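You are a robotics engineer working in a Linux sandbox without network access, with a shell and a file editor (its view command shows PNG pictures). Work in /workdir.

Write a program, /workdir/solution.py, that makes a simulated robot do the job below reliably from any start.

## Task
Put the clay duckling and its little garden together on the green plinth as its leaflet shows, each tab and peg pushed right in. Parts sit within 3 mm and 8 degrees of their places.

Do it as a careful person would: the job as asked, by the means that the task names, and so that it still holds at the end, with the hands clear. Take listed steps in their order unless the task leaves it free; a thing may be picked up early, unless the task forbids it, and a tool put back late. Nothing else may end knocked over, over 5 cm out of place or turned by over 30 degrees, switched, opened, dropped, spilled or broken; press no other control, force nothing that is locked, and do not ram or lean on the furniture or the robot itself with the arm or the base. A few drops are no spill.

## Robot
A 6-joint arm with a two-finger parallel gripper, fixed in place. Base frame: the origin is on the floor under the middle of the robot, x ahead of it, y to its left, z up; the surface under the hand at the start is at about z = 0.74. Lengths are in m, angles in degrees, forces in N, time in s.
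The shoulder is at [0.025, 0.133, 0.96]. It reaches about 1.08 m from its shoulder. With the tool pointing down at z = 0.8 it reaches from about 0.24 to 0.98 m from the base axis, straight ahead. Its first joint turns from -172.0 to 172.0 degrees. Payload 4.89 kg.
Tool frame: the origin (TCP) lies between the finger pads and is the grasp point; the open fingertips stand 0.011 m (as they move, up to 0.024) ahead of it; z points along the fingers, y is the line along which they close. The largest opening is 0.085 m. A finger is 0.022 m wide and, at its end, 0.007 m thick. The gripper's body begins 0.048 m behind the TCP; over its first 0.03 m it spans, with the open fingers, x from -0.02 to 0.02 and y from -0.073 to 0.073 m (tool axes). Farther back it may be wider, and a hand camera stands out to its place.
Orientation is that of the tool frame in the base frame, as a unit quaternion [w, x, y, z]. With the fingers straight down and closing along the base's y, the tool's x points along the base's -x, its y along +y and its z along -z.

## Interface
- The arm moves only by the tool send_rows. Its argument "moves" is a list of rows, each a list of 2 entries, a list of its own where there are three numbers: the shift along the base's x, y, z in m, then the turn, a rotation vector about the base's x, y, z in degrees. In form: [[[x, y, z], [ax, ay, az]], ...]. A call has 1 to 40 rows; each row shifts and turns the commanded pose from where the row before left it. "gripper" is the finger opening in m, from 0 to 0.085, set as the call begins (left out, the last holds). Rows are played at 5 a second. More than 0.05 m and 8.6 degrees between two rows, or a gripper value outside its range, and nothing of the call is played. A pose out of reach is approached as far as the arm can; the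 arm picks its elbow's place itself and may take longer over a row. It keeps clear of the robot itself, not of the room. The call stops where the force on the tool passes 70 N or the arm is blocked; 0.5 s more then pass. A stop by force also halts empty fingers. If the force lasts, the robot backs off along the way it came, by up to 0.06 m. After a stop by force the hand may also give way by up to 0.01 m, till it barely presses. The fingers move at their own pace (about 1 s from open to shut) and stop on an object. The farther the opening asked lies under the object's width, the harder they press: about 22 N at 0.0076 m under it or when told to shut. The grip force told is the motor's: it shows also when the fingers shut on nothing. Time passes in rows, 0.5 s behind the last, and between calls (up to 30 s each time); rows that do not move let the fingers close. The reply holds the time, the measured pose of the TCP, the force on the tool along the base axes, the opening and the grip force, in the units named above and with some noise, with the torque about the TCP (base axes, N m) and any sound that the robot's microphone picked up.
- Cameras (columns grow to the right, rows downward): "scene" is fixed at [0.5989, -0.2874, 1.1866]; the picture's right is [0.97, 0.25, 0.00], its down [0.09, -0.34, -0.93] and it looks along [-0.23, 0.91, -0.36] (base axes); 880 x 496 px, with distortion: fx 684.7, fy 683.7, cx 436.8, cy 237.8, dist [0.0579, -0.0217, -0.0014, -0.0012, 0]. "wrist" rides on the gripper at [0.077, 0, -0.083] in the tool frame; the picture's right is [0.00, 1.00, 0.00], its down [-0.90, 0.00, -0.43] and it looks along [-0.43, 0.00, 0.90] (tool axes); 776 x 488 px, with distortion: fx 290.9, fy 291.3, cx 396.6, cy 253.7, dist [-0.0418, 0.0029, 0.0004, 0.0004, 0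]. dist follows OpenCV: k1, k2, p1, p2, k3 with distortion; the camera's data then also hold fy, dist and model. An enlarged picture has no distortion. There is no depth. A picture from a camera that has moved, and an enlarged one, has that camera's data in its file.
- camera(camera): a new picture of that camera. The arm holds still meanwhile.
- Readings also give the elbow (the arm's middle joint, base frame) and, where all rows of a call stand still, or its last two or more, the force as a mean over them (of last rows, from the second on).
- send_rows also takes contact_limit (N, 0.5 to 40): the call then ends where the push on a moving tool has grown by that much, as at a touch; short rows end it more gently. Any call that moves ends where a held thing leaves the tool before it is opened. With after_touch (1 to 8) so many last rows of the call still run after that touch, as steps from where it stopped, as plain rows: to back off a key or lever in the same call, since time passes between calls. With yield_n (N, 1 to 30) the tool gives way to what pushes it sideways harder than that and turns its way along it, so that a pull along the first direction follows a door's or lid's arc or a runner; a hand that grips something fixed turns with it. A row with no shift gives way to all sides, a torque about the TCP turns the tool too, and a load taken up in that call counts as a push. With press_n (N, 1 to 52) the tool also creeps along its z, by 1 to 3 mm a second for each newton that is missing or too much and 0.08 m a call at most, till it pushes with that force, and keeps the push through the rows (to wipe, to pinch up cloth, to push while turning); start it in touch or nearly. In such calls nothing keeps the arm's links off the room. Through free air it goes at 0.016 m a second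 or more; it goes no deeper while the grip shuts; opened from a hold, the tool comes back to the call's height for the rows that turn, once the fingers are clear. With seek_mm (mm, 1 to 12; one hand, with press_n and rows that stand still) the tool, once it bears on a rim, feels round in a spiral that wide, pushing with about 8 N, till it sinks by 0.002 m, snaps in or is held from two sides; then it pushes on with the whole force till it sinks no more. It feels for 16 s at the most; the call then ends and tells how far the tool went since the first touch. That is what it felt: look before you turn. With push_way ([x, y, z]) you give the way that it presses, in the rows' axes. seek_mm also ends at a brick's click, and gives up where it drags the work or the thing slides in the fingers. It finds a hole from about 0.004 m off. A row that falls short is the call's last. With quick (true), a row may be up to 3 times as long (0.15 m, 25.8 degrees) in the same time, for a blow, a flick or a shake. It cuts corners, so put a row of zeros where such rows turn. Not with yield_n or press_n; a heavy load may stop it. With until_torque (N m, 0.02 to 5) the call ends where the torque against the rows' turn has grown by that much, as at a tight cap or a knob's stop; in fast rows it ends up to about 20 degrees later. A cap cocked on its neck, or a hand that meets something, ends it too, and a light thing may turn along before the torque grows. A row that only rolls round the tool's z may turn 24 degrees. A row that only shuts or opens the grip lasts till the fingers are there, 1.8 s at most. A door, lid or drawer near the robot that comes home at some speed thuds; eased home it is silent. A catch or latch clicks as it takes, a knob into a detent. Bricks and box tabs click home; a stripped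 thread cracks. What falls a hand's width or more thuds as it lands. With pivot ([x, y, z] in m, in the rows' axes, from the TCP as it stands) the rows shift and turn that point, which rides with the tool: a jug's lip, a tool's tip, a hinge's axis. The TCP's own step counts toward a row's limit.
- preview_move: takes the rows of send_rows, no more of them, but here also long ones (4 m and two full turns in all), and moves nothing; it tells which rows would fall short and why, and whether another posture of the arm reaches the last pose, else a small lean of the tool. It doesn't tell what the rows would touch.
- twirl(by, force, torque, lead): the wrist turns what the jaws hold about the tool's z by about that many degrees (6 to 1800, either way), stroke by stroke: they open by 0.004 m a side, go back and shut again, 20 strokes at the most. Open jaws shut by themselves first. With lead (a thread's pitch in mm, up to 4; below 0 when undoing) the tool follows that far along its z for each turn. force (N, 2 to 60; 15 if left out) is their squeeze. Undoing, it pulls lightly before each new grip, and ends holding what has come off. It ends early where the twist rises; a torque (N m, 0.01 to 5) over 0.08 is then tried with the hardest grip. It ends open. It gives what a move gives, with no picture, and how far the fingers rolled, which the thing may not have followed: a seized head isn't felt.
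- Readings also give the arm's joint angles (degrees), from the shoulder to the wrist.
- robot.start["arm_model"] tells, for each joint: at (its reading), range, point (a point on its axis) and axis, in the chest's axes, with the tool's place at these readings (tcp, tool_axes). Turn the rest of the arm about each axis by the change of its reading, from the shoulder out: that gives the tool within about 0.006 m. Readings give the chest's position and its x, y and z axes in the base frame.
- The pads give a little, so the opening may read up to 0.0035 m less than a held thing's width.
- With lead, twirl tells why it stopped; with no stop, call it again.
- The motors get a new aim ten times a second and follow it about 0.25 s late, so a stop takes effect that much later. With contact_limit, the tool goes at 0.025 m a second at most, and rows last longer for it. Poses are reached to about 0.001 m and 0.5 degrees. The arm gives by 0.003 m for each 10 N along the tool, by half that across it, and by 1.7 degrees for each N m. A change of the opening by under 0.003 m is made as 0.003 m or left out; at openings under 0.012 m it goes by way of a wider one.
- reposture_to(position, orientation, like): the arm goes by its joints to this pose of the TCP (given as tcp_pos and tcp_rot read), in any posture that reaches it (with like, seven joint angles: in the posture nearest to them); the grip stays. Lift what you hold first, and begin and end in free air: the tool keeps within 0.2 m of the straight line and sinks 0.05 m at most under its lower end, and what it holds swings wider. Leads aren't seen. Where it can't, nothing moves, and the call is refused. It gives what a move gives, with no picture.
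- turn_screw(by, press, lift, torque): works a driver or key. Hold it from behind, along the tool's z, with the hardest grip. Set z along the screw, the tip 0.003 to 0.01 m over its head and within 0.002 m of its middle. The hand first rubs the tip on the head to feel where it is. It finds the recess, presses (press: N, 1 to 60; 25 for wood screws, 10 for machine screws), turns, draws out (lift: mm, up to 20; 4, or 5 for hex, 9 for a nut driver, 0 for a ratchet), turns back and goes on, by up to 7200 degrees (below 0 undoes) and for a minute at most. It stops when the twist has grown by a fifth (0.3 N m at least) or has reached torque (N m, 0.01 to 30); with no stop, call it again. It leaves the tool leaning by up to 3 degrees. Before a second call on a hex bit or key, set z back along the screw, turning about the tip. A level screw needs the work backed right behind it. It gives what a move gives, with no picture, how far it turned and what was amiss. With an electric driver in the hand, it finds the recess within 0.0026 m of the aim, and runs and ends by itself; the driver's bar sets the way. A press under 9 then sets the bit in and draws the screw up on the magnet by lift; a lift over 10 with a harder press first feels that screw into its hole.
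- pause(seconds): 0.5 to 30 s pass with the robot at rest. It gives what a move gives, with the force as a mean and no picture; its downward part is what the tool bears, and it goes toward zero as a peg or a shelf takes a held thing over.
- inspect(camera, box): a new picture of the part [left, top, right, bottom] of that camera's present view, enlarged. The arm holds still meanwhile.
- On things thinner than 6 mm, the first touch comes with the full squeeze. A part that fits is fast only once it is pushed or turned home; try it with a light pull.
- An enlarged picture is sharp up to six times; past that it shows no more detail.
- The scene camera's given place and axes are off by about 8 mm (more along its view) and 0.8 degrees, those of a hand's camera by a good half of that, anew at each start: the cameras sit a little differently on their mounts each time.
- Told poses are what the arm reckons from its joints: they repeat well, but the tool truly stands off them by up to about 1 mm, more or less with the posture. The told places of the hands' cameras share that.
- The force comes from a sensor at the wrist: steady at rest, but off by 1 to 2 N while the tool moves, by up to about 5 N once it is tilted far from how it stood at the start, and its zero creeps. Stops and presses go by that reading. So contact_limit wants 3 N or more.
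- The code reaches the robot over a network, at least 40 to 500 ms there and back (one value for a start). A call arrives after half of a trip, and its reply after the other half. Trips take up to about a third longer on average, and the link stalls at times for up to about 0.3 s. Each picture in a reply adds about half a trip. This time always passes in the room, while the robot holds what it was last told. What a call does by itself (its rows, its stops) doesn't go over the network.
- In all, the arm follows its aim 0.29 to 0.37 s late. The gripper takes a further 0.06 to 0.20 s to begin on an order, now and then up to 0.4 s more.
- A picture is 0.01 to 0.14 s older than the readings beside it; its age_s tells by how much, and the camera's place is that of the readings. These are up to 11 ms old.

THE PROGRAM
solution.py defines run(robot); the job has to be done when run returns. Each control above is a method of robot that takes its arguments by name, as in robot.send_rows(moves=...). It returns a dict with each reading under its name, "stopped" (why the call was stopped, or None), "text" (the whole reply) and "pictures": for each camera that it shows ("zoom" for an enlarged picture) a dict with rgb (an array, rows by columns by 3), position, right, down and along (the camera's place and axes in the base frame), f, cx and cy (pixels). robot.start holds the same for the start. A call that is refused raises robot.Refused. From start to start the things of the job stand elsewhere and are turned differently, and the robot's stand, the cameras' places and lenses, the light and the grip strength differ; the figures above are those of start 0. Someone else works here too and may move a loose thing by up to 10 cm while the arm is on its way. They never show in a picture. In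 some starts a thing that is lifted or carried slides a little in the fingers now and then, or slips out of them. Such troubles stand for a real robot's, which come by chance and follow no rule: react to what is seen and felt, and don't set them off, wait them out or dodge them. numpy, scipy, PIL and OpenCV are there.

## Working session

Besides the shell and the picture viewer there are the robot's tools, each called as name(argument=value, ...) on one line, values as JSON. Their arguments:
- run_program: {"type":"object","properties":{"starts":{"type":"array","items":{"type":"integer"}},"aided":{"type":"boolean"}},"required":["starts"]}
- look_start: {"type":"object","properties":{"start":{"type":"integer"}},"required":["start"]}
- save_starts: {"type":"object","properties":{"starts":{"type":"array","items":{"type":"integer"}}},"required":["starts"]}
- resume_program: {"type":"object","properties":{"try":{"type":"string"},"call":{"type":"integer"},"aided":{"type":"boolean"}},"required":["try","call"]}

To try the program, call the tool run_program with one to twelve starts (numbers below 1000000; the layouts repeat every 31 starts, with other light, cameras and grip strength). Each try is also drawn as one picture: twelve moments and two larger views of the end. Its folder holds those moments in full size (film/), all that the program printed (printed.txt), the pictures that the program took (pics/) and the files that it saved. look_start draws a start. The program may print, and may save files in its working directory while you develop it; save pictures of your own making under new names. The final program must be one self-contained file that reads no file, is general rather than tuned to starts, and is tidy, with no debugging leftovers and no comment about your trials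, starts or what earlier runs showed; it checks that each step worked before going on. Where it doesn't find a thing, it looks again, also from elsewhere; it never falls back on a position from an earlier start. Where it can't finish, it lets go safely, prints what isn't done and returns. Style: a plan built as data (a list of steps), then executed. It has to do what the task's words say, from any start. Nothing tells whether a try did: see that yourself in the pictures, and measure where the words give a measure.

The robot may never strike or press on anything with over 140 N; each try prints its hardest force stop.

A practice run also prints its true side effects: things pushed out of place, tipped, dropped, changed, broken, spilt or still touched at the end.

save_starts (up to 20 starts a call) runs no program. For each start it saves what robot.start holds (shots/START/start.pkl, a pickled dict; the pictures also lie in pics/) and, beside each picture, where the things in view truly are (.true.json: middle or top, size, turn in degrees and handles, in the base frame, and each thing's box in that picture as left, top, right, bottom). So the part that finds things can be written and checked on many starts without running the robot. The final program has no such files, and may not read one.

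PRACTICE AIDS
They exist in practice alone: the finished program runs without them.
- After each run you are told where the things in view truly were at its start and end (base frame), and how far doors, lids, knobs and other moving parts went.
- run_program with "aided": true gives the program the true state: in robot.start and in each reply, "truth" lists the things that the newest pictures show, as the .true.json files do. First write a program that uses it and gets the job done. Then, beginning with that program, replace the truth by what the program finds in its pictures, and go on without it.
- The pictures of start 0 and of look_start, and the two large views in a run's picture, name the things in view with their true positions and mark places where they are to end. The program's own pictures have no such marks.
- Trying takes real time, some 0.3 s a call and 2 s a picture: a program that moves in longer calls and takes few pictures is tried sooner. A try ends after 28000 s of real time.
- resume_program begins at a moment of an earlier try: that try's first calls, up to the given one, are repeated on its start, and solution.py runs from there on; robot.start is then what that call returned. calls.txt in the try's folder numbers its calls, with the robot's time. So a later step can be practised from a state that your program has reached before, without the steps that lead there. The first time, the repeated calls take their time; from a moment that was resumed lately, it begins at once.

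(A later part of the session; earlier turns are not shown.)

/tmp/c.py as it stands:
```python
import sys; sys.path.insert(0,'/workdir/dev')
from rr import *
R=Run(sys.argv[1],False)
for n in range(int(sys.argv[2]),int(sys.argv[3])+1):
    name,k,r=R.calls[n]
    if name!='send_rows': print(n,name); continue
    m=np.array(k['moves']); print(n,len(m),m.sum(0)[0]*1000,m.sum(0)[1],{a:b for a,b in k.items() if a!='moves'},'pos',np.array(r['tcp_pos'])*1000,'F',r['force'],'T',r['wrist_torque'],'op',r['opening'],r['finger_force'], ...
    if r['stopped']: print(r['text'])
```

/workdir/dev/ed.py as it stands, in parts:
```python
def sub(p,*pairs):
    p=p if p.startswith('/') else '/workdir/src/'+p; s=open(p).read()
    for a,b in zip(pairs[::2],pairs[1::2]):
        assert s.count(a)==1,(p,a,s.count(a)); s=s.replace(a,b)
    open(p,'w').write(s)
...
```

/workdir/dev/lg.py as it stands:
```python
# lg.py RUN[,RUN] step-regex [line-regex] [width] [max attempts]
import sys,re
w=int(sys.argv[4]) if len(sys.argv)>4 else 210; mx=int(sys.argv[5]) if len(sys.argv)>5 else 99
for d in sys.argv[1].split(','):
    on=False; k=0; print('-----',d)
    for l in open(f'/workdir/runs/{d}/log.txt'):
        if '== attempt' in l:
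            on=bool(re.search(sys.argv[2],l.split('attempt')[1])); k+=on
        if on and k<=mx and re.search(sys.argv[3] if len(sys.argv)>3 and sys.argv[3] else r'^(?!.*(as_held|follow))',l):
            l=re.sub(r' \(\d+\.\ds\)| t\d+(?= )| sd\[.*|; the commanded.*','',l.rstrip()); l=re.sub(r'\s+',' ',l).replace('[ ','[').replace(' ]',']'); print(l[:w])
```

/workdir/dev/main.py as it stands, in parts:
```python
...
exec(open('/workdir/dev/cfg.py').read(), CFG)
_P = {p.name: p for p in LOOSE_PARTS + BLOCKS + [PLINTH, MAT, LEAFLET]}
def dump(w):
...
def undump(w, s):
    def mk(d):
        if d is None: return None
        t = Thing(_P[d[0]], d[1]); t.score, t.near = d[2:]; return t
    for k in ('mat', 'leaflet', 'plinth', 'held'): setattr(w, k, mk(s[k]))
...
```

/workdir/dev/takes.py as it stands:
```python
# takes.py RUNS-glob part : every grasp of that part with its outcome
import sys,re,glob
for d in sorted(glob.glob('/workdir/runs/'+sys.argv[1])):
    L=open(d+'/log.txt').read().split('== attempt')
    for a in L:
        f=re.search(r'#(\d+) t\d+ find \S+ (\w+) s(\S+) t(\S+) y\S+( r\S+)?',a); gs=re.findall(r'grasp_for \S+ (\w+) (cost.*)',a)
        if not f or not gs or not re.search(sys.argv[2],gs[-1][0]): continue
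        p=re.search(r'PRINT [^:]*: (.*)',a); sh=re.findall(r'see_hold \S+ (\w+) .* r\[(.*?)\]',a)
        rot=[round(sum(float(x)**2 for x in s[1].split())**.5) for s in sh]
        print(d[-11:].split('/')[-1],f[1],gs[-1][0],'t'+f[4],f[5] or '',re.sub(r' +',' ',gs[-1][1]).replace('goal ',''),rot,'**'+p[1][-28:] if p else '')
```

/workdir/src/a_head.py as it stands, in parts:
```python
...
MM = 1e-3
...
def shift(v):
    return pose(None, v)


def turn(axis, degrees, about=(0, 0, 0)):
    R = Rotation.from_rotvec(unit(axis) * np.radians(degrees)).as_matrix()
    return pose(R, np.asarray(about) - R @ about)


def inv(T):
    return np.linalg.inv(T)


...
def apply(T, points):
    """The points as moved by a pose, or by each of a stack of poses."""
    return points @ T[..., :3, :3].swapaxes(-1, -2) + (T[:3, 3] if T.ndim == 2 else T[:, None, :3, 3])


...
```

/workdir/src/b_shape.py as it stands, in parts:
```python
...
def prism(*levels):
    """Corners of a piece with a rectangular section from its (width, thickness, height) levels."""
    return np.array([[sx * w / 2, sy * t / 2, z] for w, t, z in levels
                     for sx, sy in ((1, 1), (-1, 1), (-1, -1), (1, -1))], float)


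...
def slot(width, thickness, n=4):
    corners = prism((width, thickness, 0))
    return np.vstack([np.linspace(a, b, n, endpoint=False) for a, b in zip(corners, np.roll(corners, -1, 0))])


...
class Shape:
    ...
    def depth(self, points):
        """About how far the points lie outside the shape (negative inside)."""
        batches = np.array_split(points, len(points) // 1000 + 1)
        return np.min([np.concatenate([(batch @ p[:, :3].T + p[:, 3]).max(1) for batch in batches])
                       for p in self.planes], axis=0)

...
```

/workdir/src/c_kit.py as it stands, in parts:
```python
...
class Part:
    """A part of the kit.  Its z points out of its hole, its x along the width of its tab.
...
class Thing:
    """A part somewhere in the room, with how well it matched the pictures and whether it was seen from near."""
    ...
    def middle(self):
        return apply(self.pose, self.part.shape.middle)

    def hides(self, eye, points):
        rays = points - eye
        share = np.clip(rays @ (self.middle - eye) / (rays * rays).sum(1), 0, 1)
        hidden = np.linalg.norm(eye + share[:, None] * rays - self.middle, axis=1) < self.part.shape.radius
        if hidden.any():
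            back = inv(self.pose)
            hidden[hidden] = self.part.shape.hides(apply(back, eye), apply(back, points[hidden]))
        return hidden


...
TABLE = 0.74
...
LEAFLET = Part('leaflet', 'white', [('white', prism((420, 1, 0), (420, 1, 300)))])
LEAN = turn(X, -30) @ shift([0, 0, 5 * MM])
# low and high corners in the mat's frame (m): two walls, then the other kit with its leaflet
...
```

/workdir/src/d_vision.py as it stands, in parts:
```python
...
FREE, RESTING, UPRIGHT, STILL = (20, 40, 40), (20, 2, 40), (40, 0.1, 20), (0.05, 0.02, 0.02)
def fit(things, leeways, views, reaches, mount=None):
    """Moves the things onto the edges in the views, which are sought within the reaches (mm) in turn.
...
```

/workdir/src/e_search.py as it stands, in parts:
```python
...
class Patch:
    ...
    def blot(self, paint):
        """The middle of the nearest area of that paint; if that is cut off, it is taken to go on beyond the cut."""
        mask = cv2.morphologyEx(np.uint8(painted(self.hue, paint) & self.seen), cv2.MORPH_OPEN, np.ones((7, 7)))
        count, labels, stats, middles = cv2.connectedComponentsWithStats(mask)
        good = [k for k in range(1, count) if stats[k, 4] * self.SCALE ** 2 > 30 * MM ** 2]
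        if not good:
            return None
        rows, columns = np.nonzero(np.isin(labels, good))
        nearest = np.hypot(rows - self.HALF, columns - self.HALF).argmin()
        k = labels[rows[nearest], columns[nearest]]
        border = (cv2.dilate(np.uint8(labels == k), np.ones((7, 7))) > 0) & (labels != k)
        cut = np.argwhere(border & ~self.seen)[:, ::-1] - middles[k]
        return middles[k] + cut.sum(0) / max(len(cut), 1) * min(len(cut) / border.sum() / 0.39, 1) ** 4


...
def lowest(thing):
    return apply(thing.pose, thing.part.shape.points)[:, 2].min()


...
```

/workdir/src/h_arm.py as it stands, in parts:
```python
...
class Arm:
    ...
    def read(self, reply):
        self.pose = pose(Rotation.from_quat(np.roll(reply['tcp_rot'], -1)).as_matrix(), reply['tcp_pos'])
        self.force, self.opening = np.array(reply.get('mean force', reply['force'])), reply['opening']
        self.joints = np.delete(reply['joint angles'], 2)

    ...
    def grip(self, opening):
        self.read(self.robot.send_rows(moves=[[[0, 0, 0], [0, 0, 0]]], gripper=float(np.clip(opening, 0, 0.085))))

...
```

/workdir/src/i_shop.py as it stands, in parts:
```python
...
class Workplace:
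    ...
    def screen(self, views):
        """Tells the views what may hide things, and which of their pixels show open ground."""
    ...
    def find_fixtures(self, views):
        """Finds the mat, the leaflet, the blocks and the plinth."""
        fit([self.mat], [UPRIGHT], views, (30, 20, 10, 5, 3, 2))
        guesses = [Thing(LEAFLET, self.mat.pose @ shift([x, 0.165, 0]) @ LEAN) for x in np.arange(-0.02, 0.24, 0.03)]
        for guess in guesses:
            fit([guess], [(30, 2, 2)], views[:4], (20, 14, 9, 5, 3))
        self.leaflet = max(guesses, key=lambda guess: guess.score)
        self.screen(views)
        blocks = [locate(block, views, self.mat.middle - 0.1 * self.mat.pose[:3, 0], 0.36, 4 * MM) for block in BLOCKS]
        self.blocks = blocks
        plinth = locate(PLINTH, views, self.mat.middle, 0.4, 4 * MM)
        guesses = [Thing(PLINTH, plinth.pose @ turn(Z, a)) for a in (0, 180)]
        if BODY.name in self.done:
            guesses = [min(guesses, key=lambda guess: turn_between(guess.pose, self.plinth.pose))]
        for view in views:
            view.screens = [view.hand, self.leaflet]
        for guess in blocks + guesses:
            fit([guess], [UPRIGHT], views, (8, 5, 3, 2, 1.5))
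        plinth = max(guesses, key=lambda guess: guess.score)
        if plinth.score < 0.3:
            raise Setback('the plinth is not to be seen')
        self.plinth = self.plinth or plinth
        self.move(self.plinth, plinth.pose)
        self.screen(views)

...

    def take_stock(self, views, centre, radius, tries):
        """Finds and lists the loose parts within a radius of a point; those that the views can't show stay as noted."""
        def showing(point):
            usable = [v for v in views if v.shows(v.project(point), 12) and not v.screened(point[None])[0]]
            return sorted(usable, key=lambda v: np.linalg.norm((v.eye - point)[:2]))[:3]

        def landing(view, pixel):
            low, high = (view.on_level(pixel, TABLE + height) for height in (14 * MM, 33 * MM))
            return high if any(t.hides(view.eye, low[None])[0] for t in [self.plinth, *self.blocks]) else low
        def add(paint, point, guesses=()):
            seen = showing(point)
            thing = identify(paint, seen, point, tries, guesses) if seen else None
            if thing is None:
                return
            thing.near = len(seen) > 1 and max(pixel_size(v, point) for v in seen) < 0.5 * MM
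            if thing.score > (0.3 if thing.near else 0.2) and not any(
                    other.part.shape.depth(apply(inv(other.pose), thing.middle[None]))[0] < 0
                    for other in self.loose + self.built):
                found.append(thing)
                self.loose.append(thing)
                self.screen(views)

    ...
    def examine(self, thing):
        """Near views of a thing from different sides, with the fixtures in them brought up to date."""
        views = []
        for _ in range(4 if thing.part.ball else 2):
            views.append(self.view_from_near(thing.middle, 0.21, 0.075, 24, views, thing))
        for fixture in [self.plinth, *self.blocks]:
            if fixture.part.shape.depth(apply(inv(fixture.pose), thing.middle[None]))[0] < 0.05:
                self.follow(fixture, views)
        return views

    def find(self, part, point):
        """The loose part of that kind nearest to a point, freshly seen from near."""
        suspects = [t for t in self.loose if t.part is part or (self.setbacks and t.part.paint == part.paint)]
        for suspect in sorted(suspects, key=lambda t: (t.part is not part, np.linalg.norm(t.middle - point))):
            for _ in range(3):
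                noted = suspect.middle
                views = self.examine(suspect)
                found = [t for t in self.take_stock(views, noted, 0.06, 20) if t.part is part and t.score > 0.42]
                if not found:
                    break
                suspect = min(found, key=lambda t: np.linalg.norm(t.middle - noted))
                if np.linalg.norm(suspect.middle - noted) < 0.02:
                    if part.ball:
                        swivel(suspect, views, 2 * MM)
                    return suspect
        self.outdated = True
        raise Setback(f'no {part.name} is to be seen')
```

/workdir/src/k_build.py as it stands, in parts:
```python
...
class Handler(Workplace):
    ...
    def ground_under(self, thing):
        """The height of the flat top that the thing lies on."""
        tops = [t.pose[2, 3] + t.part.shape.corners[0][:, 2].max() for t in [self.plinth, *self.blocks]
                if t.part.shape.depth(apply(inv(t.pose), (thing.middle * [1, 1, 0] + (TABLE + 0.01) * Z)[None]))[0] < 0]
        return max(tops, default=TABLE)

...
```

View /tmp/a.png

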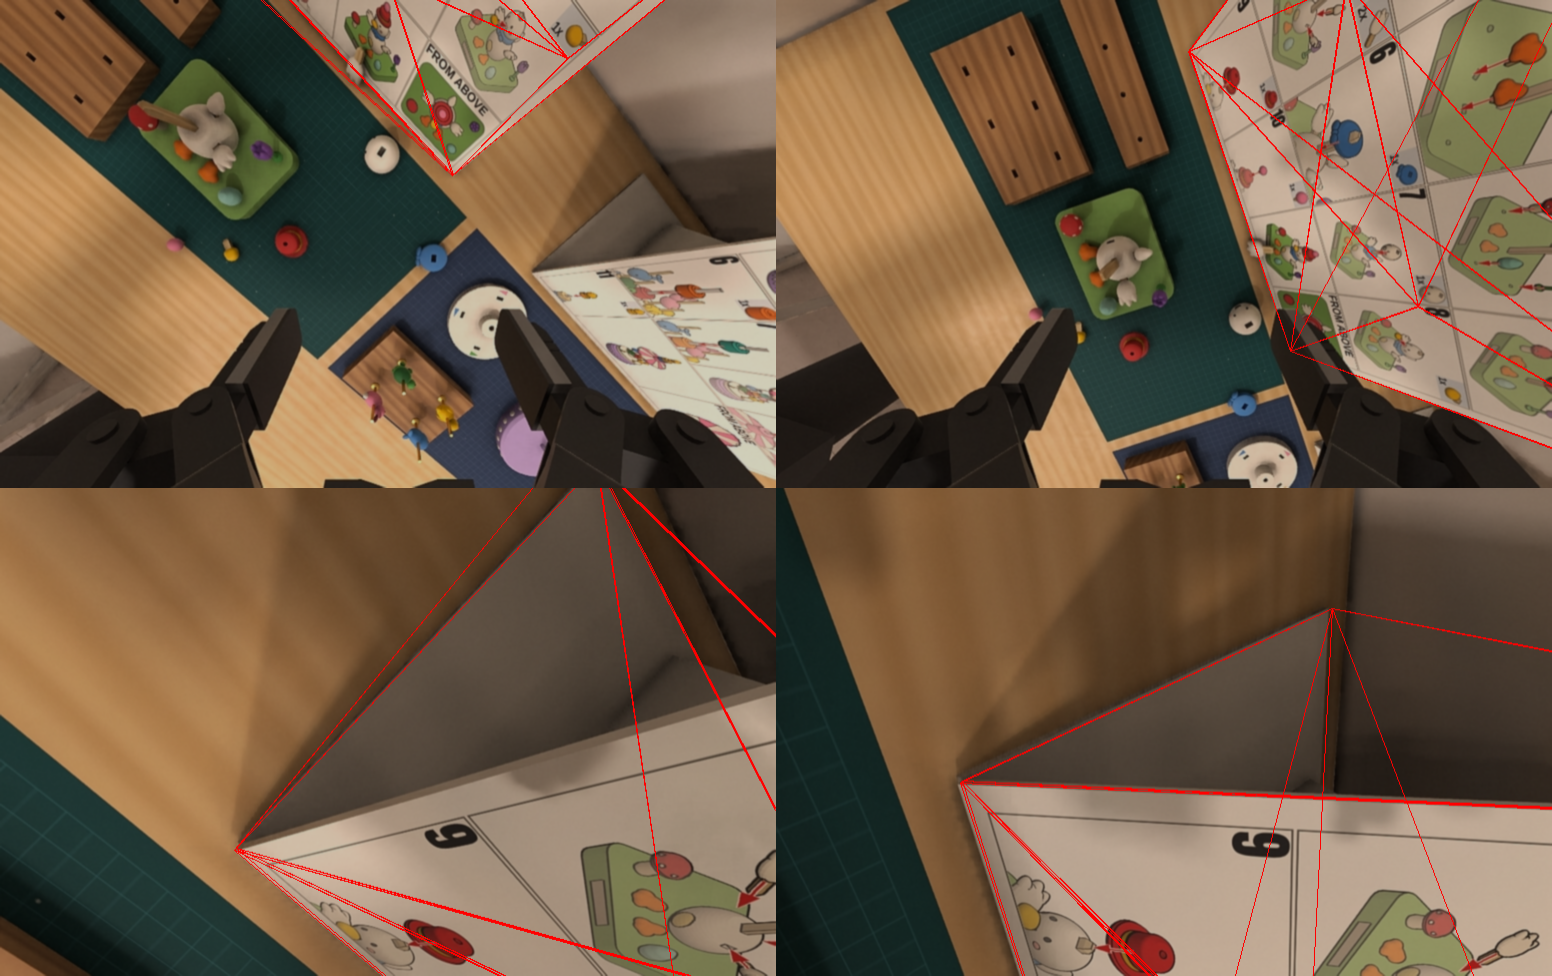

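```bash
cd /workdir && cat dev/ed.py; python3 - <<'E'
exec(open('/workdir/dev/ed.py').read())
sub('c_kit.py',"""LEAN = turn(X, -30)""","""EASEL = Part('easel', 'white', [('white', np.vstack([prism((424, 1, 0), (424, 1, 300)), slot(424, 1) + [0, 165, 95]]))])
LEAN = turn(X, -30)""",
"""    def hides(self, eye, points):
        rays = points - eye
        share""","""    def distance(self, point):
        \"\"\"About how far the point lies outside the thing (negative inside).\"\"\"
        return self.part.shape.depth(apply(inv(self.pose), point[None]))[0]

    def hides(self, eye, points):
        rays = points - eye
        share""")
sub('i_shop.py',"self.leaflet = max(guesses, key=lambda guess: guess.score)","self.leaflet = Thing(EASEL, max(guesses, key=lambda guess: guess.score).pose)",
"""            if thing.score > (0.3 if thing.near else 0.2) and not any(
                    other.part.shape.depth(apply(inv(other.pose), thing.middle[None]))[0] < 0
                    for other in self.loose + self.built):
""","""            if thing.score > (0.3 if thing.near else 0.2) and self.vacant(thing.middle):
""",
"""    def take_stock(self, views""","""    def vacant(self, point):
        \"\"\"Whether the point lies in no part, and not deep in a fixture.\"\"\"
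        return (all(t.distance(point) > 0 for t in [self.leaflet, *self.loose, *self.built])
                and all(t.distance(point) > -3.5 * MM for t in [self.plinth, *self.blocks]))

    def take_stock(self, views""",
"if fixture.part.shape.depth(apply(inv(fixture.pose), thing.middle[None]))[0] < 0.05:","if fixture.distance(thing.middle) < 0.05:",
"""                found = [t for t in self.take_stock(views, noted, 0.06, 20) if t.part is part and t.score > 0.42]
                if not found:
                    break
""","""                found = [t for t in self.take_stock(views, noted, 0.06, 20) if t.part is part and t.score > 0.42]
                found = found or self.puzzle_out(part, views, noted)
                if not found:
                    break
""",
"""    def find(self, part, point):""","""    def puzzle_out(self, part, views, point):
        \"\"\"Seeks a part by its edges alone, in place of what was ill made out round a point; lists it if it is found.\"\"\"
        noted, near = self.loose, [t for t in self.loose if np.linalg.norm(t.middle - point) < 0.025]
        if any(t.score > 0.55 for t in near):
            return []
        self.loose = [t for t in noted if t not in near or t.part.paint != part.paint]
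        self.screen(views)
        thing = grope(part, views, point, self.chance)
        found = [thing] if thing.score > 0.5 and self.vacant(thing.middle) else []
        self.loose, thing.near = self.loose + found if found else noted, True
        return found

    def find(self, part, point):""")
sub('k_build.py',"""                if t.part.shape.depth(apply(inv(t.pose), (thing.middle * [1, 1, 0] + (TABLE + 0.01) * Z)[None]))[0] < 0]""",
"""                if t.distance(thing.middle * [1, 1, 0] + (TABLE + 0.01) * Z) < 0]""")
sub('e_search.py',"min(len(cut) / border.sum() / 0.39, 1)","min(len(cut) / (0.39 * border.sum() + 1e-9), 1)")
open('/workdir/src/e_search.py','a').write('''

def grope(part, views, near, chance):
    """The part's best pose round a point, found by fitting random poses and then random variations of the best."""
    core = part.grip.mean(0)
    best = [Thing(part, shift(near - core))]
    for scatter in (7, 3, 3, 3, 3, 3):
        trials = []
        for old in itertools.islice(itertools.cycle(best), 60):
            turned = turn(chance.normal(size=3), chance.uniform(0, 180), apply(old.pose, core)) @ old.pose
            thing = Thing(part, shift(chance.normal(0, scatter * MM, 3)) @ turned)
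            thing.pose = shift(max(TABLE - lowest(thing), 0) * Z) @ thing.pose
            fit([thing], [FREE], views, (6, 4, 2.5, 1.5))
            trials.append(thing)
        best = sorted(best + trials, key=lambda thing: -thing.evidence if thing.score else np.inf)[:4]
    fit(best[:1], [FREE], views, (2, 1.5, 1, 0.8, 0.7))
    return best[0]
''')
E
sed -i 's/\[PLINTH, MAT, LEAFLET\]/[PLINTH, MAT, LEAFLET, EASEL]/' dev/main.py
sed -i "s/    t = Thing(_P\[d\[0\]\], d\[1\])/    t = Thing(_P[d[0].replace('leaflet', 'easel')], d[1])/" dev/main.py; grep -n "easel" dev/main.py
python3 dev/takes.py '0[23]0_start*' wing | cut -c1-170 > /tmp/w.txt; python3 dev/takes.py '019_start*' wing | cut -c1-170 >> /tmp/w.txt; grep -E " r-?1[4-9]" /tmp/w.txt | sed -E 's/ y\[.*\] \[/ [/' | sort -k8,8 | cut -c1-130
```

```text
def sub(p,*pairs):
    p=p if p.startswith('/') else '/workdir/src/'+p; s=open(p).read()
    for a,b in zip(pairs[::2],pairs[1::2]):
        assert s.count(a)==1,(p,a,s.count(a)); s=s.replace(a,b)
    open(p,'w').write(s)
def between(p,a,b,new):
    p=p if p.startswith('/') else '/workdir/src/'+p; s=open(p).read(); i=s.index(a); j=s.index(b,i+1) if b else len(s)
    open(p,'w').write(s[:i]+new+s[j:])
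19:        t = Thing(_P[d[0].replace('leaflet', 'easel')], d[1]); t.score, t.near = d[2:]; return t
019_start32 360 wing t82.9  r18 cost 16.0 w10.0 lean 5>25 z0.756 t102 [2] 
019_start33 478 wing t83.2  r18 cost 20.7 w10.0 lean 5>25 z0.756 t102 [1] 
019_start34 506 wing t83.4  r18 cost 15.5 w10.0 lean 4>25 z0.756 t102 [2] 
019_start42 429 wing t83.5  r18 cost 20.8 w10.0 lean 0>22 z0.756 t102 [2] 
030_start50 489 wing t83.3  r18 cost 22.5/6.6 w10.0 lean 4>25 z0.756 t102 [0, 0] **ng has turned in the fingers
30_start125 337 wing t83.0  r18 cost 15.8/6.7 w10.0 lean 5>25 z0.756 t102 [3] 
30_start143 402 wing t83.3  r18 cost 22.8/7.8 w10.0 lean 4>25 z0.756 t102 [7] 
019_start32 428 wing t83.4  r17 cost 19.6 w21.3 lean 45>22 z0.791 t59 [] **the fingers missed the wing
030_start50 706 wing t82.1  r18 cost 32.9/29.5 w21.4 lean 23>16 z0.791 t60 [0, 1, 0, 0] 
30_start125 473 wing t83.1  r17 cost 18.7/18.3 w21.4 lean 60>36 z0.791 t59 [] **the fingers missed the wing
030_start50 627 wing t83.1  r18 cost 35.0/31.8 w21.5 lean 22>17 z0.791 t60 [] **the fingers missed the wing
030_start81 541 wing t83.4  r17 cost 20.7/19.3 w21.5 lean 37>18 z0.791 t59 [] **the fingers missed the wing
30_start125 529 wing t83.3  r18 cost 19.7/18.8 w21.5 lean 60>36 z0.791 t59 [0] **ng has turned in the fingers
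030_start21 394 wing t83.0  r17 cost 21.4/18.7 w21.6 lean 22>15 z0.791 t60 [0, 1, 0] 
030_start81 612 wing t83.2  r17 cost 25.7/22.6 w21.6 lean 45>27 z0.791 t59 [0, 0, 1] 
30_start125 358 wing t82.9  r17 cost 20.6/18.1 w21.6 lean 23>15 z0.791 t59 [] **the fingers missed the wing
019_start42 417 wing t83.2  r18 cost 23.0 w21.8 lean 23>13 z0.791 t61 [] **the fingers missed the wing
019_start43 393 wing t83.1  r15 cost 15.3 w21.8 lean 23>12 z0.790 t61 [1, 0, 0] 
019_start43 485 wing t84.2  r-15 cost 17.0 w21.8 lean 60>37 z0.790 t59 [2, 0, 0] 
030_start50 641 wing t83.1  r18 cost 29.1/26.7 w21.8 lean 23>14 z0.791 t60 [] **the fingers missed the wing
030_start52 392 wing t83.1  r17 cost 15.1/13.6 w21.8 lean 23>13 z0.791 t59 [0, 0, 0] 
030_start52 512 wing t85.0  r-15 cost 15.3/13.5 w21.8 lean 23>13 z0.790 t61 [0] **the fingers missed the wing
030_start81 598 wing t83.1  r17 cost 19.2/18.2 w21.8 lean 23>14 z0.791 t59 [] **the fingers missed the wing
019_start37 486 wing t82.6  r-14 cost 13.8 w21.9 lean 22>12 z0.789 t59 [3, 4, 0] 
019_start45 401 wing t82.5  r-14 cost 9.9 w21.9 lean 22>12 z0.791 t59 [2, 1, 1] 
019_start37 435 wing t83.6  r18 cost 17.0 w22.1 lean 0>22 z0.761 t102 [0] 
019_start37 529 wing t82.2  r18 cost 20.5 w22.1 lean 30>51 z0.756 t102 [] **he held thing left the tool)
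019_start37 575 wing t82.8  r18 cost 26.1 w22.1 lean 37>58 z0.756 t102 [] **the fingers missed the wing
019_start42 485 wing t83.0  r18 cost 29.7 w22.1 lean 23>13 z0.756 t102 [] **the fingers missed the wing
030_start50 654 wing t83.3  r18 cost 35.8/11.1 w22.1 lean 22>12 z0.756 t102 [0] **ng has turned in the fingers
30_start125 408 wing t83.5  r18 cost 18.8/6.9 w22.1 lean 23>13 z0.756 t102 [] **the fingers missed the wing
30_start125 449 wing t83.1  r18 cost 21.5/8.0 w22.1 lean 60>43 z0.761 t102 [0, 3] 
019_start32 442 wing t83.1  r17 cost 19.6 w22.2 lean 23>11 z0.756 t102 [] **the fingers missed the wing
030_start52 483 wing t83.3  r18 cost 16.2/6.3 w22.2 lean 22>11 z0.756 t102 [] **he held thing left the tool)
019_start40 435 wing t83.2  r17 cost 16.0 w22.3 lean 2>21 z0.756 t102 [] **the fingers missed the wing
019_start42 357 wing t83.5  r17 cost 17.4 w22.3 lean 2>21 z0.756 t102 [0] 
019_start45 342 wing t83.0  r18 cost 16.3 w22.3 lean 3>21 z0.756 t102 [1] 
030_start21 365 wing t83.3  r17 cost 16.1/5.4 w22.3 lean 2>21 z0.756 t102 [0] 
030_start24 673 wing t83.0  r17 cost 16.7/5.8 w22.3 lean 3>21 z0.756 t102 [2] 
030_start26 368 wing t83.3  r17 cost 17.3/5.6 w22.3 lean 2>21 z0.756 t102 [0] **he held thing left the tool)
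019_start45 475 wing t83.1  r-14 cost 11.1 w22.4 lean 31>10 z0.791 t61 [3, 2, 0] 
030_start81 554 wing t82.8  r17 cost 14.0/11.5 w22.4 lean 24>7 z0.791 t59 [] **the fingers missed the wing
30_start125 554 wing t84.7  r-15 cost 13.5/12.4 w22.4 lean 24>7 z0.791 t59 [0, 6] **nnot be set in as it is held
030_start50 516 wing t83.5  r-14 cost 14.2/12.5 w22.6 lean 16>16 z0.791 t59 [0, 5] **nnot be set in as it is held
030_start50 562 wing t82.9  r-14 cost 16.5/14.1 w22.6 lean 16>16 z0.791 t59 [2, 3, 2] **nnot be set in as it is held
0_start1073 467 wing t82.9  r-14 cost 10.9/9.7 w22.6 lean 16>16 z0.790 t59 [3, 1, 0] 
030_start19 464 wing t83.9  r17 cost 22.1/9.8 w23.2 lean 45>26 z0.756 t102 [] **the fingers missed the wing
030_start81 508 wing t83.4  r17 cost 24.0/12.1 w23.7 lean 45>25 z0.756 t102 [] **the fingers missed the wing
0_start1197 461 wing t83.4  r17 cost 22.9/11.3 w24.1 lean 45>25 z0.756 t102 [] **the fingers missed the wing
019_start33 377 wing t120.8  r-14 cost 16.6 w38.7 lean 7>8 z0.765 t121 [] **the fingers missed the wing
030_start19 478 wing t83.3  r-14 cost 23.2/9.7 w42.7 lean 52>52 z0.747 t83 [] 
030_start50 544 wing t83.4  r18 cost 27.4/6.1 w42.7 lean 0>22 z0.761 t102 [2] **the fingers missed the wing
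30_start125 371 wing t83.0  r17 cost 18.5/5.3 w42.7 lean 0>22 z0.761 t102 [3] **he held thing left the tool)
0_start1073 429 wing t83.8  r17 cost 22.1/8.4 w43.1 lean 52>35 z0.761 t102 [] **the fingers missed the wing
019_start37 559 wing t82.4  r17 cost 30.1 w43.2 lean 30>12 z0.747 t84 [] **the fingers missed the wing
030_start19 449 wing t83.8  r17 cost 22.0/8.3 w43.2 lean 52>35 z0.761 t102 [] **the fingers missed the wing
0_start1197 447 wing t83.3  r17 cost 22.4/8.6 w43.2 lean 52>36 z0.761 t102 [] **the fingers missed the wing
30_start125 646 wing t83.2  r17 cost 17.3/5.7 w43.2 lean 15>36 z0.761 t102 [] **the fingers missed the wing
019_start32 560 wing t83.3  r18 cost 17.4 w43.3 lean 15>36 z0.761 t102 [] **the fingers missed the wing
30_start125 486 wing t83.1  r17 cost 22.5/7.3 w43.3 lean 45>65 z0.761 t102 [] **the fingers missed the wing
019_start34 531 wing t83.0  r17 cost 20.5 w43.5 lean 0>22 z0.761 t102 [1] 
019_start45 371 wing t83.1  r17 cost 22.0 w43.5 lean 8>29 z0.761 t102 [2] 
030_start81 492 wing t83.3  r17 cost 23.5/10.2 w43.5 lean 23>13 z0.761 t102 [] **the fingers missed the wing
019_start42 389 wing t82.6  r18 cost 23.1 w43.6 lean 0>23 z0.761 t102 [1] 
030_start81 462 wing t83.4  r17 cost 21.5/7.5 w43.6 lean 52>36 z0.761 t102 [] **the fingers missed the wing
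30_start125 676 wing t83.3  r17 cost 21.0/7.4 w43.7 lean 45>64 z0.761 t102 [] **the fingers missed the wing
030_start26 399 wing t83.4  r17 cost 18.1/6.4 w43.8 lean 15>13 z0.761 t102 [] **the fingers missed the wing
30_start125 692 wing t83.2  r17 cost 22.6/9.4 w43.8 lean 15>35 z0.761 t102 [] **the fingers missed the wing
019_start40 504 wing t85.1  r-15 cost 18.0 w43.9 lean 0>27 z0.761 t102 [2] 
030_start52 467 wing t83.4  r17 cost 17.2/5.7 w44.0 lean 15>14 z0.761 t102 [] **the fingers missed the wing
030_start19 432 wing t83.8  r17 cost 20.1/6.6 w44.6 lean 23>15 z0.761 t102 [] **the fingers missed the wing
030_start81 446 wing t83.6  r16 cost 19.6/6.1 w44.6 lean 23>16 z0.761 t102 [] **the fingers missed the wing
0_start1197 431 wing t83.4  r17 cost 20.1/6.6 w44.6 lean 23>15 z0.761 t102 [] **the fingers missed the wing
30_start143 376 wing t83.6  r17 cost 19.3/5.7 w44.6 lean 23>15 z0.761 t102 [1] 
0_start1073 413 wing t83.7  r17 cost 20.2/6.6 w44.7 lean 22>15 z0.761 t102 [] **the fingers missed the wing
030_start26 414 wing t83.4  r17 cost 19.6/7.2 w44.9 lean 0>22 z0.761 t102 [2] 
019_start33 450 wing t83.1  r17 cost 18.1 w45.5 lean 15>16 z0.761 t102 [1] 
030_start81 521 wing t83.3  r17 cost 24.2/9.1 w45.6 lean 30>5 z0.747 t84 [] **the fingers missed the wing
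019_start45 443 wing t83.7  r17 cost 20.1 w45.7 lean 45>61 z0.761 t102 [1] 
019_start42 458 wing t82.6  r18 cost 24.0 w45.8 lean 0>32 z0.747 t84 [2] 
030_start24 768 wing t83.0  r17 cost 23.0/5.8 w45.8 lean 30>30 z0.747 t83 [] **he held thing left the tool)
030_start50 600 wing t83.4  r18 cost 32.6/7.6 w45.8 lean 0>32 z0.747 t84 [1, 0] 
30_start125 500 wing t83.1  r17 cost 23.4/7.4 w45.8 lean 0>32 z0.747 t84 [0] 
030_start50 429 wing t83.8  r17 cost 20.9/6.9 w45.9 lean 30>2 z0.744 t84 [1] 
0_start1073 444 wing t83.5  r17 cost 23.7/10.0 w45.9 lean 30>2 z0.744 t84 [0] 
019_start39 736 wing t83.4  r17 cost 19.6 w46.0 lean 15>18 z0.761 t102 [1] 
019_start32 486 wing t85.5  r-15 cost 20.5 w9.9 lean 0>27 z0.756 t102 [2] 
019_start37 463 wing t82.7  r18 cost 20.2 w9.9 lean 0>23 z0.753 t102 [1] 
019_start39 668 wing t83.6  r17 cost 19.8 w9.9 lean 2>21 z0.753 t102 [0] 
019_start40 530 wing t84.2  r-15 cost 22.4 w9.9 lean 0>27 z0.756 t102 [2] 
019_start44 528 wing t83.4  r16 cost 16.1 w9.9 lean 8>28 z0.753 t102 [12] 
030_start24 701 wing t83.2  r17 cost 21.5/7.9 w9.9 lean 0>22 z0.756 t102 [0] **ng has turned in the fingers
030_start50 680 wing t82.7  r18 cost 36.0/12.1 w9.9 lean 3>21 z0.753 t102 [0, 0] **ng has turned in the fingers
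030_start52 527 wing t84.8  r-15 cost 17.3/6.9 w9.9 lean 0>27 z0.756 t102 [2] 
0_start1005 548 wing t83.3  r17 cost 18.4/9.1 w9.9 lean 8>28 z0.753 t102 [13] 
30_start125 423 wing t83.4  r18 cost 20.7/11.0 w9.9 lean 3>21 z0.753 t102 [0] **ng has turned in the fingers
30_start125 580 wing t84.6  r-15 cost 22.1/7.5 w9.9 lean 0>27 z0.756 t102 [2, 0] 
```

```bash
cd /workdir && cat dev/exp_wing.py; ls runs | tr '\n' ' '; df -h /workdir | tail -1
```

```text
def _run(r):
    w = Builder(r); w.build(); w.setbacks = 0
    kinds = 'A B C D B C D E A B C D'.split(); k0 = int(abs(r.start['tcp_pos'][0]) * 1e4) % 12; kinds = kinds[k0:] + kinds[:k0]
    point = apply(w.mat.pose, np.array([0.08, -0.2, 0])); after_stem = False
    def lay(rest):
        goals = np.array([shift(d * MM * Z) @ lying(WING, turn(Z, y) @ align(min(WING.turns[:, :3, :3] @ rest, key=lambda q: angle(q, w.lay_up)), Z), s) for s in w.clearings(w.held) for y in range(0, 360, 15) for d in (0, 3, 6)])
        w.stages = lambda *a: (goals, np.tile([0, 1.5, 3], len(goals) // 3))
        try: w.lay_down(PLAN[0])
        finally: del w.stages
    for _ in range(15):
        if not kinds: break
        kind = '-'
        try:
            w.regain(); x = w.find(WING, point); point = x.middle
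            up = x.pose[2, :3]; ob = w.obstacles([x]); ob.level -= 1.5 * MM
            kind = 'F' if up[2] < -0.05 else kinds.pop(0)
            def options(kind):
                pin = pinches(x, WING.stems[0]) if kind == 'D' else pinches(x, WING.shape.points, True) if kind == 'E' else pinches(x, WING.grip)
                G, wd, sl, c = picks(x, pin, ob); T = x.pose @ G; skew = np.degrees(np.arccos(abs(G[:, 0, 1]).clip(0, 1))); lean = np.degrees(np.arcsin(-G[:, 2, 2] + 0)) + np.degrees(np.arcsin(up[2]))
                ok = {'A': (abs(T[:, 2, 1]) < .05) & (abs(lean - 30) < 9), 'B': (abs(skew - 7.5) < 1) & (abs(lean - 26) < 7), 'C': (skew < 1) & (abs(lean - 26) < 7), 'D': abs(T[:, 2, 1]) < .07, 'E': abs(G[:, 2, 1]) > .98, 'F': (skew < 8) & (abs(lean - 40) < 9)}[kind]
                c = c + 3 * np.maximum(TABLE - hand_bottom(T, wd, 4.5 * MM), 0) / MM
                if not ok.any(): return None
                k = np.flatnonzero(ok)[c[ok].argmin()]; return Grasp(G[k], wd[k], sl[k], None, c[k]), skew[k], lean[k]
            o = options(kind)
            if o is None:
                kind = 'X'; g = w.grasp_for(x, None.__class__ and Step('', EGG, PLINTH, np.eye(4), 0)); o = g, -1, -1
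                if g is None: say('EXP ungrippable'); w.loose.remove(x); point = np.zeros(3); continue
            g = o[0]; T = x.pose @ g.pose; low = apply(x.pose, WING.grip[:2]); low = low[low[:, 2].argmin()]
            info = f"EXP {kind} up{up} skew{o[1]:.0f} lean{o[2]:.0f} spare{(hand_bottom(T[None], np.array([g.width]), g.slack)[0] - TABLE) * 1000:.1f} edge at {(apply(inv(T), low) - fingertip(g.width) * Z) * 1000}"
            try: w.take(x, g)
            finally: say(info, f'w{g.width * 1000:.1f} op{w.arm.opening * 1000:.1f}')
            w.lift(); say(f'EXP   lifted op{w.arm.opening * 1000:.1f}')
            lay(WING.rests[2 if kind == 'D' else 0]); point = w.loose[-1].middle
        except Setback as e:
            say('EXP   setback', e)
            if w.held is not None: point = w.clearings(w.held)[0]
    w.persist(w.withdraw)
002_start1 003_start0 004_start0 005_start0 006_start0 007_start0 008_start0 009_start0 009_start1 009_start12 009_start2 009_start6 009_start9 010_start0 010_start12 010_start3 010_start9 011_start0 011_start9 012_start0 012_start9 013_start0 013_start1 013_start12 013_start3 013_start5 013_start9 014_start1 014_start9 015_start10 015_start11 015_start13 015_start14 015_start15 015_start2 015_start4 015_start6 015_start7 015_start8 016_start0 016_start1 016_start10 016_start11 016_start2 016_start3 016_start4 016_start5 016_start6 016_start7 016_start8 016_start9 017_start1 017_start10 017_start12 017_start13 017_start14 017_start2 017_start3 017_start4 017_start5 017_start6 017_start7 017_start9 018_start0 018_start11 018_start12 018_start15 018_start35 018_start36 018_start38 018_start4 018_start5 018_start7 018_start8 018_start9 019_start32 019_start33 019_start34 019_start37 019_start39 019_start40 019_start41 019_start42 019_start43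 019_start44 019_start45 019_start46 020_start10 020_start39 020_start41 020_start70 020_start72 020_start8 021_start16 021_start17 021_start18 021_start19 021_start20 021_start21 021_start22 021_start23 021_start24 021_start25 021_start26 021_start27 024_start19 024_start298 029_start1042 029_start50 030_start1005 030_start1073 030_start1197 030_start125 030_start143 030_start19 030_start21 030_start24 030_start26 030_start50 030_start52 030_start81 /dev/vda        252G   28G   54G  34% /
```

```bash
cd /workdir && grep -vE " r-?1[4-9]" /tmp/w.txt | sed -E 's/ y\[.*\] \[/ [/' | sort -k4,4 | cut -c1-130
```

```text
030_start21 465 wing t101.5  r5 cost 11.7/3.9 w45.3 lean 7>7 z0.756 t102 [] **the fingers missed the wing
030_start21 482 wing t101.5  r6 cost 6.8/5.1 w22.4 lean 45>4 z0.790 t61 [5, 4, 1] 
019_start39 642 wing t101.7  r6 cost 8.4 w22.4 lean 30>11 z0.790 t61 [] **he held thing left the tool)
019_start46 439 wing t101.7  r6 cost 5.7 w22.4 lean 45>4 z0.791 t61 [1, 1, 0] 
0_start1005 506 wing t101.7  r6 cost 12.4/12.0 w22.6 lean 31>12 z0.790 t60 [1, 1, 0] 
019_start33 407 wing t101.8  r6 cost 5.0 w22.5 lean 60>18 z0.791 t59 [1, 1, 1] 
019_start34 563 wing t101.8  r5 cost 4.9 w22.5 lean 60>20 z0.790 t61 [1, 1, 0] 
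019_start40 395 wing t101.8  r6 cost 8.7 w22.5 lean 37>7 z0.790 t59 [0, 1, 1] 
030_start26 445 wing t101.8  r5 cost 5.8/5.2 w22.5 lean 60>17 z0.790 t59 [0, 2, 1] 
030_start81 567 wing t101.8  r6 cost 16.4/13.1 w22.2 lean 45>2 z0.791 t59 [] 
0_start1005 455 wing t101.8  r6 cost 7.0/5.5 w22.5 lean 37>5 z0.790 t61 [1, 0, 0] **he held thing left the tool)
0_start1005 571 wing t101.8  r6 cost 5.1/4.8 w22.5 lean 60>19 z0.790 t60 [1, 0, 0] 
0_start1073 371 wing t101.8  r6 cost 8.7/7.1 w22.4 lean 53>13 z0.790 t60 [1, 1, 1] 
019_start37 590 wing t101.9  r5 cost 15.1 w9.1 lean 38>38 z0.753 t102 [0] **ng has turned in the fingers
019_start44 486 wing t101.9  r6 cost 6.7 w22.5 lean 38>5 z0.791 t61 [1, 0, 1] 
30_start143 427 wing t101.9  r6 cost 8.2/6.9 w22.5 lean 45>5 z0.791 t59 [1, 2, 1] 
019_start34 465 wing t102.1  r6 cost 6.8 w22.5 lean 38>8 z0.791 t59 [3, 3, 0] 
019_start42 452 wing t102.1  r6 cost 8.2 w22.6 lean 60>18 z0.791 t61 [] **the wing is not where it was
030_start24 728 wing t102.1  r6 cost 5.8/4.7 w22.5 lean 60>17 z0.791 t59 [1, 1, 0, 2] 
0_start1197 390 wing t102.1  r6 cost 10.2/9.3 w22.6 lean 31>11 z0.790 t61 [1, 0, 0] 
019_start44 554 wing t102.2  r5 cost 4.9 w22.5 lean 60>17 z0.791 t59 [1, 0, 1] 
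030_start50 387 wing t102.2  r6 cost 8.5/7.4 w22.4 lean 45>7 z0.790 t61 [1, 1, 1] 
030_start81 404 wing t102.2  r6 cost 10.3/8.2 w22.4 lean 45>7 z0.790 t61 [0, 2, 0] 
30_start143 337 wing t102.2  r6 cost 6.8/5.8 w22.4 lean 38>7 z0.791 t60 [1, 1, 1] 
019_start42 538 wing t102.3  r6 cost 10.6 w22.5 lean 0>0 z0.756 t102 [1] 
019_start42 564 wing t102.3  r6 cost 7.4 w22.5 lean 45>5 z0.791 t59 [1, 0, 0] 
030_start19 390 wing t102.3  r6 cost 10.7/8.6 w22.4 lean 45>7 z0.790 t61 [1, 0, 1] 
0_start1005 491 wing t102.3  r-4 cost 14.0/5.2 w44.7 lean 0>0 z0.753 t102 [] **the fingers missed the wing
019_start37 622 wing t102.5  r6 cost 12.0 w22.5 lean 52>12 z0.789 t61 [0, 1, 2, 0] 
019_start43 446 wing t102.7  r5 cost 16.1 w42.3 lean 0>0 z0.753 t103 [] **the fingers missed the wing
019_start40 559 wing t102.8  r-6 cost 8.1 w22.5 lean 60>19 z0.790 t61 [1, 1, 0] 
019_start43 457 wing t102.8  r4 cost 11.0 w22.5 lean 0>0 z0.756 t103 [1] 
030_start52 555 wing t102.9  r5 cost 6.0/5.6 w22.5 lean 60>18 z0.790 t61 [0, 2, 0] 
019_start32 517 wing t103.1  r5 cost 10.0 w22.5 lean 60>17 z0.792 t59 [0, 1, 1] 
30_start125 606 wing t103.1  r5 cost 10.8/10.4 w22.6 lean 60>16 z0.791 t59 [1, 0, 1] 
019_start43 435 wing t103.3  r4 cost 12.5 w44.7 lean 0>0 z0.753 t103 [] **the fingers missed the wing
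019_start33 388 wing t122.5  r-7 cost 9.4 w22.6 lean 10>10 z0.769 t123 [0] 
030_start19 540 wing t81.5  r-11 cost 8.8/7.4 w22.6 lean 13>15 z0.791 t59 [2, 0, 1] 
030_start81 477 wing t81.9  r-10 cost 17.5/7.2 w45.8 lean 38>38 z0.746 t82 [] **the fingers missed the wing
30_start125 708 wing t82.0  r-13 cost 9.2/9.0 w22.4 lean 45>24 z0.791 t61 [1, 2, 0] 
019_start46 396 wing t82.1  r-11 cost 6.9 w22.2 lean 37>17 z0.791 t59 [3, 3, 5] 
030_start19 511 wing t82.1  r-11 cost 18.0/7.1 w45.9 lean 30>30 z0.746 t82 [1] 
0_start1197 499 wing t82.1  r-12 cost 9.6/8.8 w22.6 lean 14>15 z0.790 t59 [4, 1, 1] 
0_start1197 474 wing t82.2  r-13 cost 20.3/7.5 w45.7 lean 52>52 z0.746 t82 [2] 
019_start32 456 wing t82.4  r-13 cost 10.1 w22.6 lean 15>15 z0.791 t59 [4] **he held thing left the tool)
019_start42 500 wing t82.6  r-13 cost 12.7 w21.9 lean 22>11 z0.791 t61 [1, 1, 1] 
019_start32 576 wing t83.0  r-13 cost 8.8 w22.4 lean 38>16 z0.791 t61 [2, 1, 1] 
30_start125 663 wing t83.1  r-13 cost 10.2/9.9 w22.6 lean 20>7 z0.791 t61 [] **the fingers missed the wing
030_start50 457 wing t83.4  r-13 cost 10.3/8.7 w22.6 lean 15>17 z0.791 t59 [2, 4, 4] **nnot be set in as it is held
019_start32 409 wing t89.6  r8 cost 12.9 w46.1 lean 0>0 z0.746 t90 [1] 
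019_start33 500 wing t96.6  r-11 cost 8.7 w22.4 lean 60>25 z0.791 t61 [1, 1, 0] 
019_start32 382 wing t96.7  r-11 cost 6.4 w22.4 lean 60>23 z0.791 t59 [1] **he held thing left the tool)
019_start40 476 wing t96.7  r-12 cost 9.8 w22.1 lean 60>27 z0.789 t61 [1] **he held thing left the tool)
030_start52 439 wing t96.7  r-12 cost 17.8/6.4 w44.8 lean 52>53 z0.753 t97 [] 
019_start33 366 wing t96.8  r-11 cost 14.2 w45.8 lean 7>8 z0.750 t97 [] **the fingers missed the wing
030_start21 435 wing t96.8  r-12 cost 17.8/5.9 w44.8 lean 38>38 z0.753 t97 [] 
019_start39 693 wing t96.9  r-12 cost 12.7 w22.1 lean 45>15 z0.791 t61 [0, 1, 0] 
019_start40 446 wing t96.9  r-10 cost 14.6 w22.2 lean 0>0 z0.753 t97 [0] 
019_start39 767 wing t97.1  r-11 cost 11.0 w22.1 lean 53>18 z0.791 t59 [0, 1, 0] 
```

```bash
cd /workdir && python3 dev/lg.py 030_start24 'left wing' '' 220 3 | head -20; python3 /tmp/c.py 030_start24 776 784 | grep -E "^[0-9]" | cut -c1-260; grep -h "left the tool" runs/0{18,19,20,29,30}_start*/log.txt | sed -E 's/PRINT (.*): the arm.*row ([0-9]+).*/\1 \2/' | sort | tr '\n' ';'; ls runs/030_start24 runs/030_start24/film
```

```text
----- 030_start24
#764 == attempt left wing
#768 find wing s0.82 t83.0 y-87.6 r17 [e[0.2 0.3 0.5] y-88.0]
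#768 grasp_for wing cost 23.0/5.8 w45.8 lean 30>30 goal z0.747 y[0.09 -0.15 0.98]
#775 feel gone 2.4/3.0: 0.9:0.1/0.4 1.9:0.1/0.2 2.4:1.3/0.1
#777 take opening 45.6
PRINT left wing: the arm was stopped (stopped in row 3: the held thing left the tool)
#778 == attempt left wing
#791 survey plinth s0.84 t0.0 y-52.5 [e[1.1 1. 0.3] y-52.0]; head s0.71 t0.7 y-126.4 [e[0.7 0.5 1.1] y-126.0]; wing s0.35 t69.4 y-175.8 r42 [e[-2.3 -19.2 2.8] y-8.0]; hat s0.64 t0.3 y65.9 [e[1.9 0.2 0.9] y86.0]; collar s
#795 find wing s0.66 t96.3 y-7.6 r-11 [e[-0. -0.3 1.2] y-8.0]
#795 grasp_for None
#795 stroke_for None
#795 grasp_for bobble cost 11.4/0.2 w17.1 lean 30>30 goal z0.740 y[0.92 0.38 0.]
#800 take opening 16.8
#802 see_hold True bobble s0.71 t3.0 y125.5 [e[1.2 1.5 0.2] y57.0] d[-0.48 -0.68 1.] r[-1.9 -0.44 1.77]
#810 feel gone 3.3/5.9: 1.2:0.5/0.5 2.1:0.5/0.6 2.0:0.5/0.6 3.0:0.8/0.9 3.0:0.8/1.0 3.3:2.1/0.7
#812 lay_down bobble s0.71 t1.0 y0.1 [e[3.9 -21.9 3.1] y61.0]
#812 == attempt left wing
#816 find wing s0.79 t97.2 y-7.5 r-11 [e[0.1 0.2 -0.5] y-8.0]
#816 grasp_for None
776 3 [0.   0.   0.84] [0. 0. 0.] {} pos [437.8 895.4 763. ] F [1.5, 1.1, -0.6] T [-0.11, 0.17, 0.09] op 0.0552 0.0 None None
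777 1 [0 0 0] [0 0 0] {'gripper': 0.03476838064352526} pos [438.  895.4 764.8] F [1.8, 0.2, 1.3] T [0.03, 0.19, 0.09] op 0.0456 21.6 None None
778 7 [ 0.  0. 30.] [0. 0. 0.] {} pos [437.4 895.9 774.7] F [0.7, 0.1, -1.6] T [0.08, 0.07, 0.0] op 0.0352 0.0 stopped in row 3: the held thing left the tool; the commanded pose is now the measured one None
779 8 [  2.75 -17.23  20.42] [-0.12 -0.06  0.06] {} pos [440.3 878.3 795.6] F [1.4, 1.3, -0.8] T [-0.13, 0.16, 0.07] op 0.0352 0.0 None None
780 21 [ 218.41 -495.16  203.98] [-45.82  -5.77   1.68] {'gripper': 0.085} pos [659.2 383.  999.7] F [-0.1, -0.2, -2.0] T [-0.09, -0.02, 0.06] op 0.0848 0.1 None None
781 inspect
782 15 [127.44 123.08   0.27] [ 3.39 -2.83 71.84] {'gripper': 0.085} pos [ 786.   506.1 1000.3] F [-0.1, -1.1, -1.1] T [0.1, -0.08, 0.07] op 0.0848 0.1 None None
783 inspect
784 12 [-167.2   181.67    0.17] [-1.83  0.46  0.  ] {'gripper': 0.085} pos [618.7 688.  999.5] F [-0.4, -1.0, -0.1] T [0.09, -0.07, 0.06] op 0.0848 0.1 None None
beak 4;egg 3;left foot 3;left wing 2;left wing 24;left wing 3;left wing 3;left wing 3;left wing 5;right foot 10;right foot 16;right foot 3;right foot 3;right foot 3;right foot 4;right foot 6;right wing 11;right wing 3;right wing 3;right wing 3;right wing 3;right wing 5;right wing 5;right wing 7;tulip 5;runs/030_start24:
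calls.txt
film
film.png
log.txt
pics
printed.txt
rec.pkl
solution.py

runs/030_start24/film:
00_0s.png
01_56s.png
02_123s.png
03_267s.png
04_374s.png
05_556s.png
06_765s.png
07_1085s.png
08_1412s.png
09_1736s.png
10_2034s.png
11_2306s.pnggrep: runs/029_start*/log.txt: No such file or directory
```

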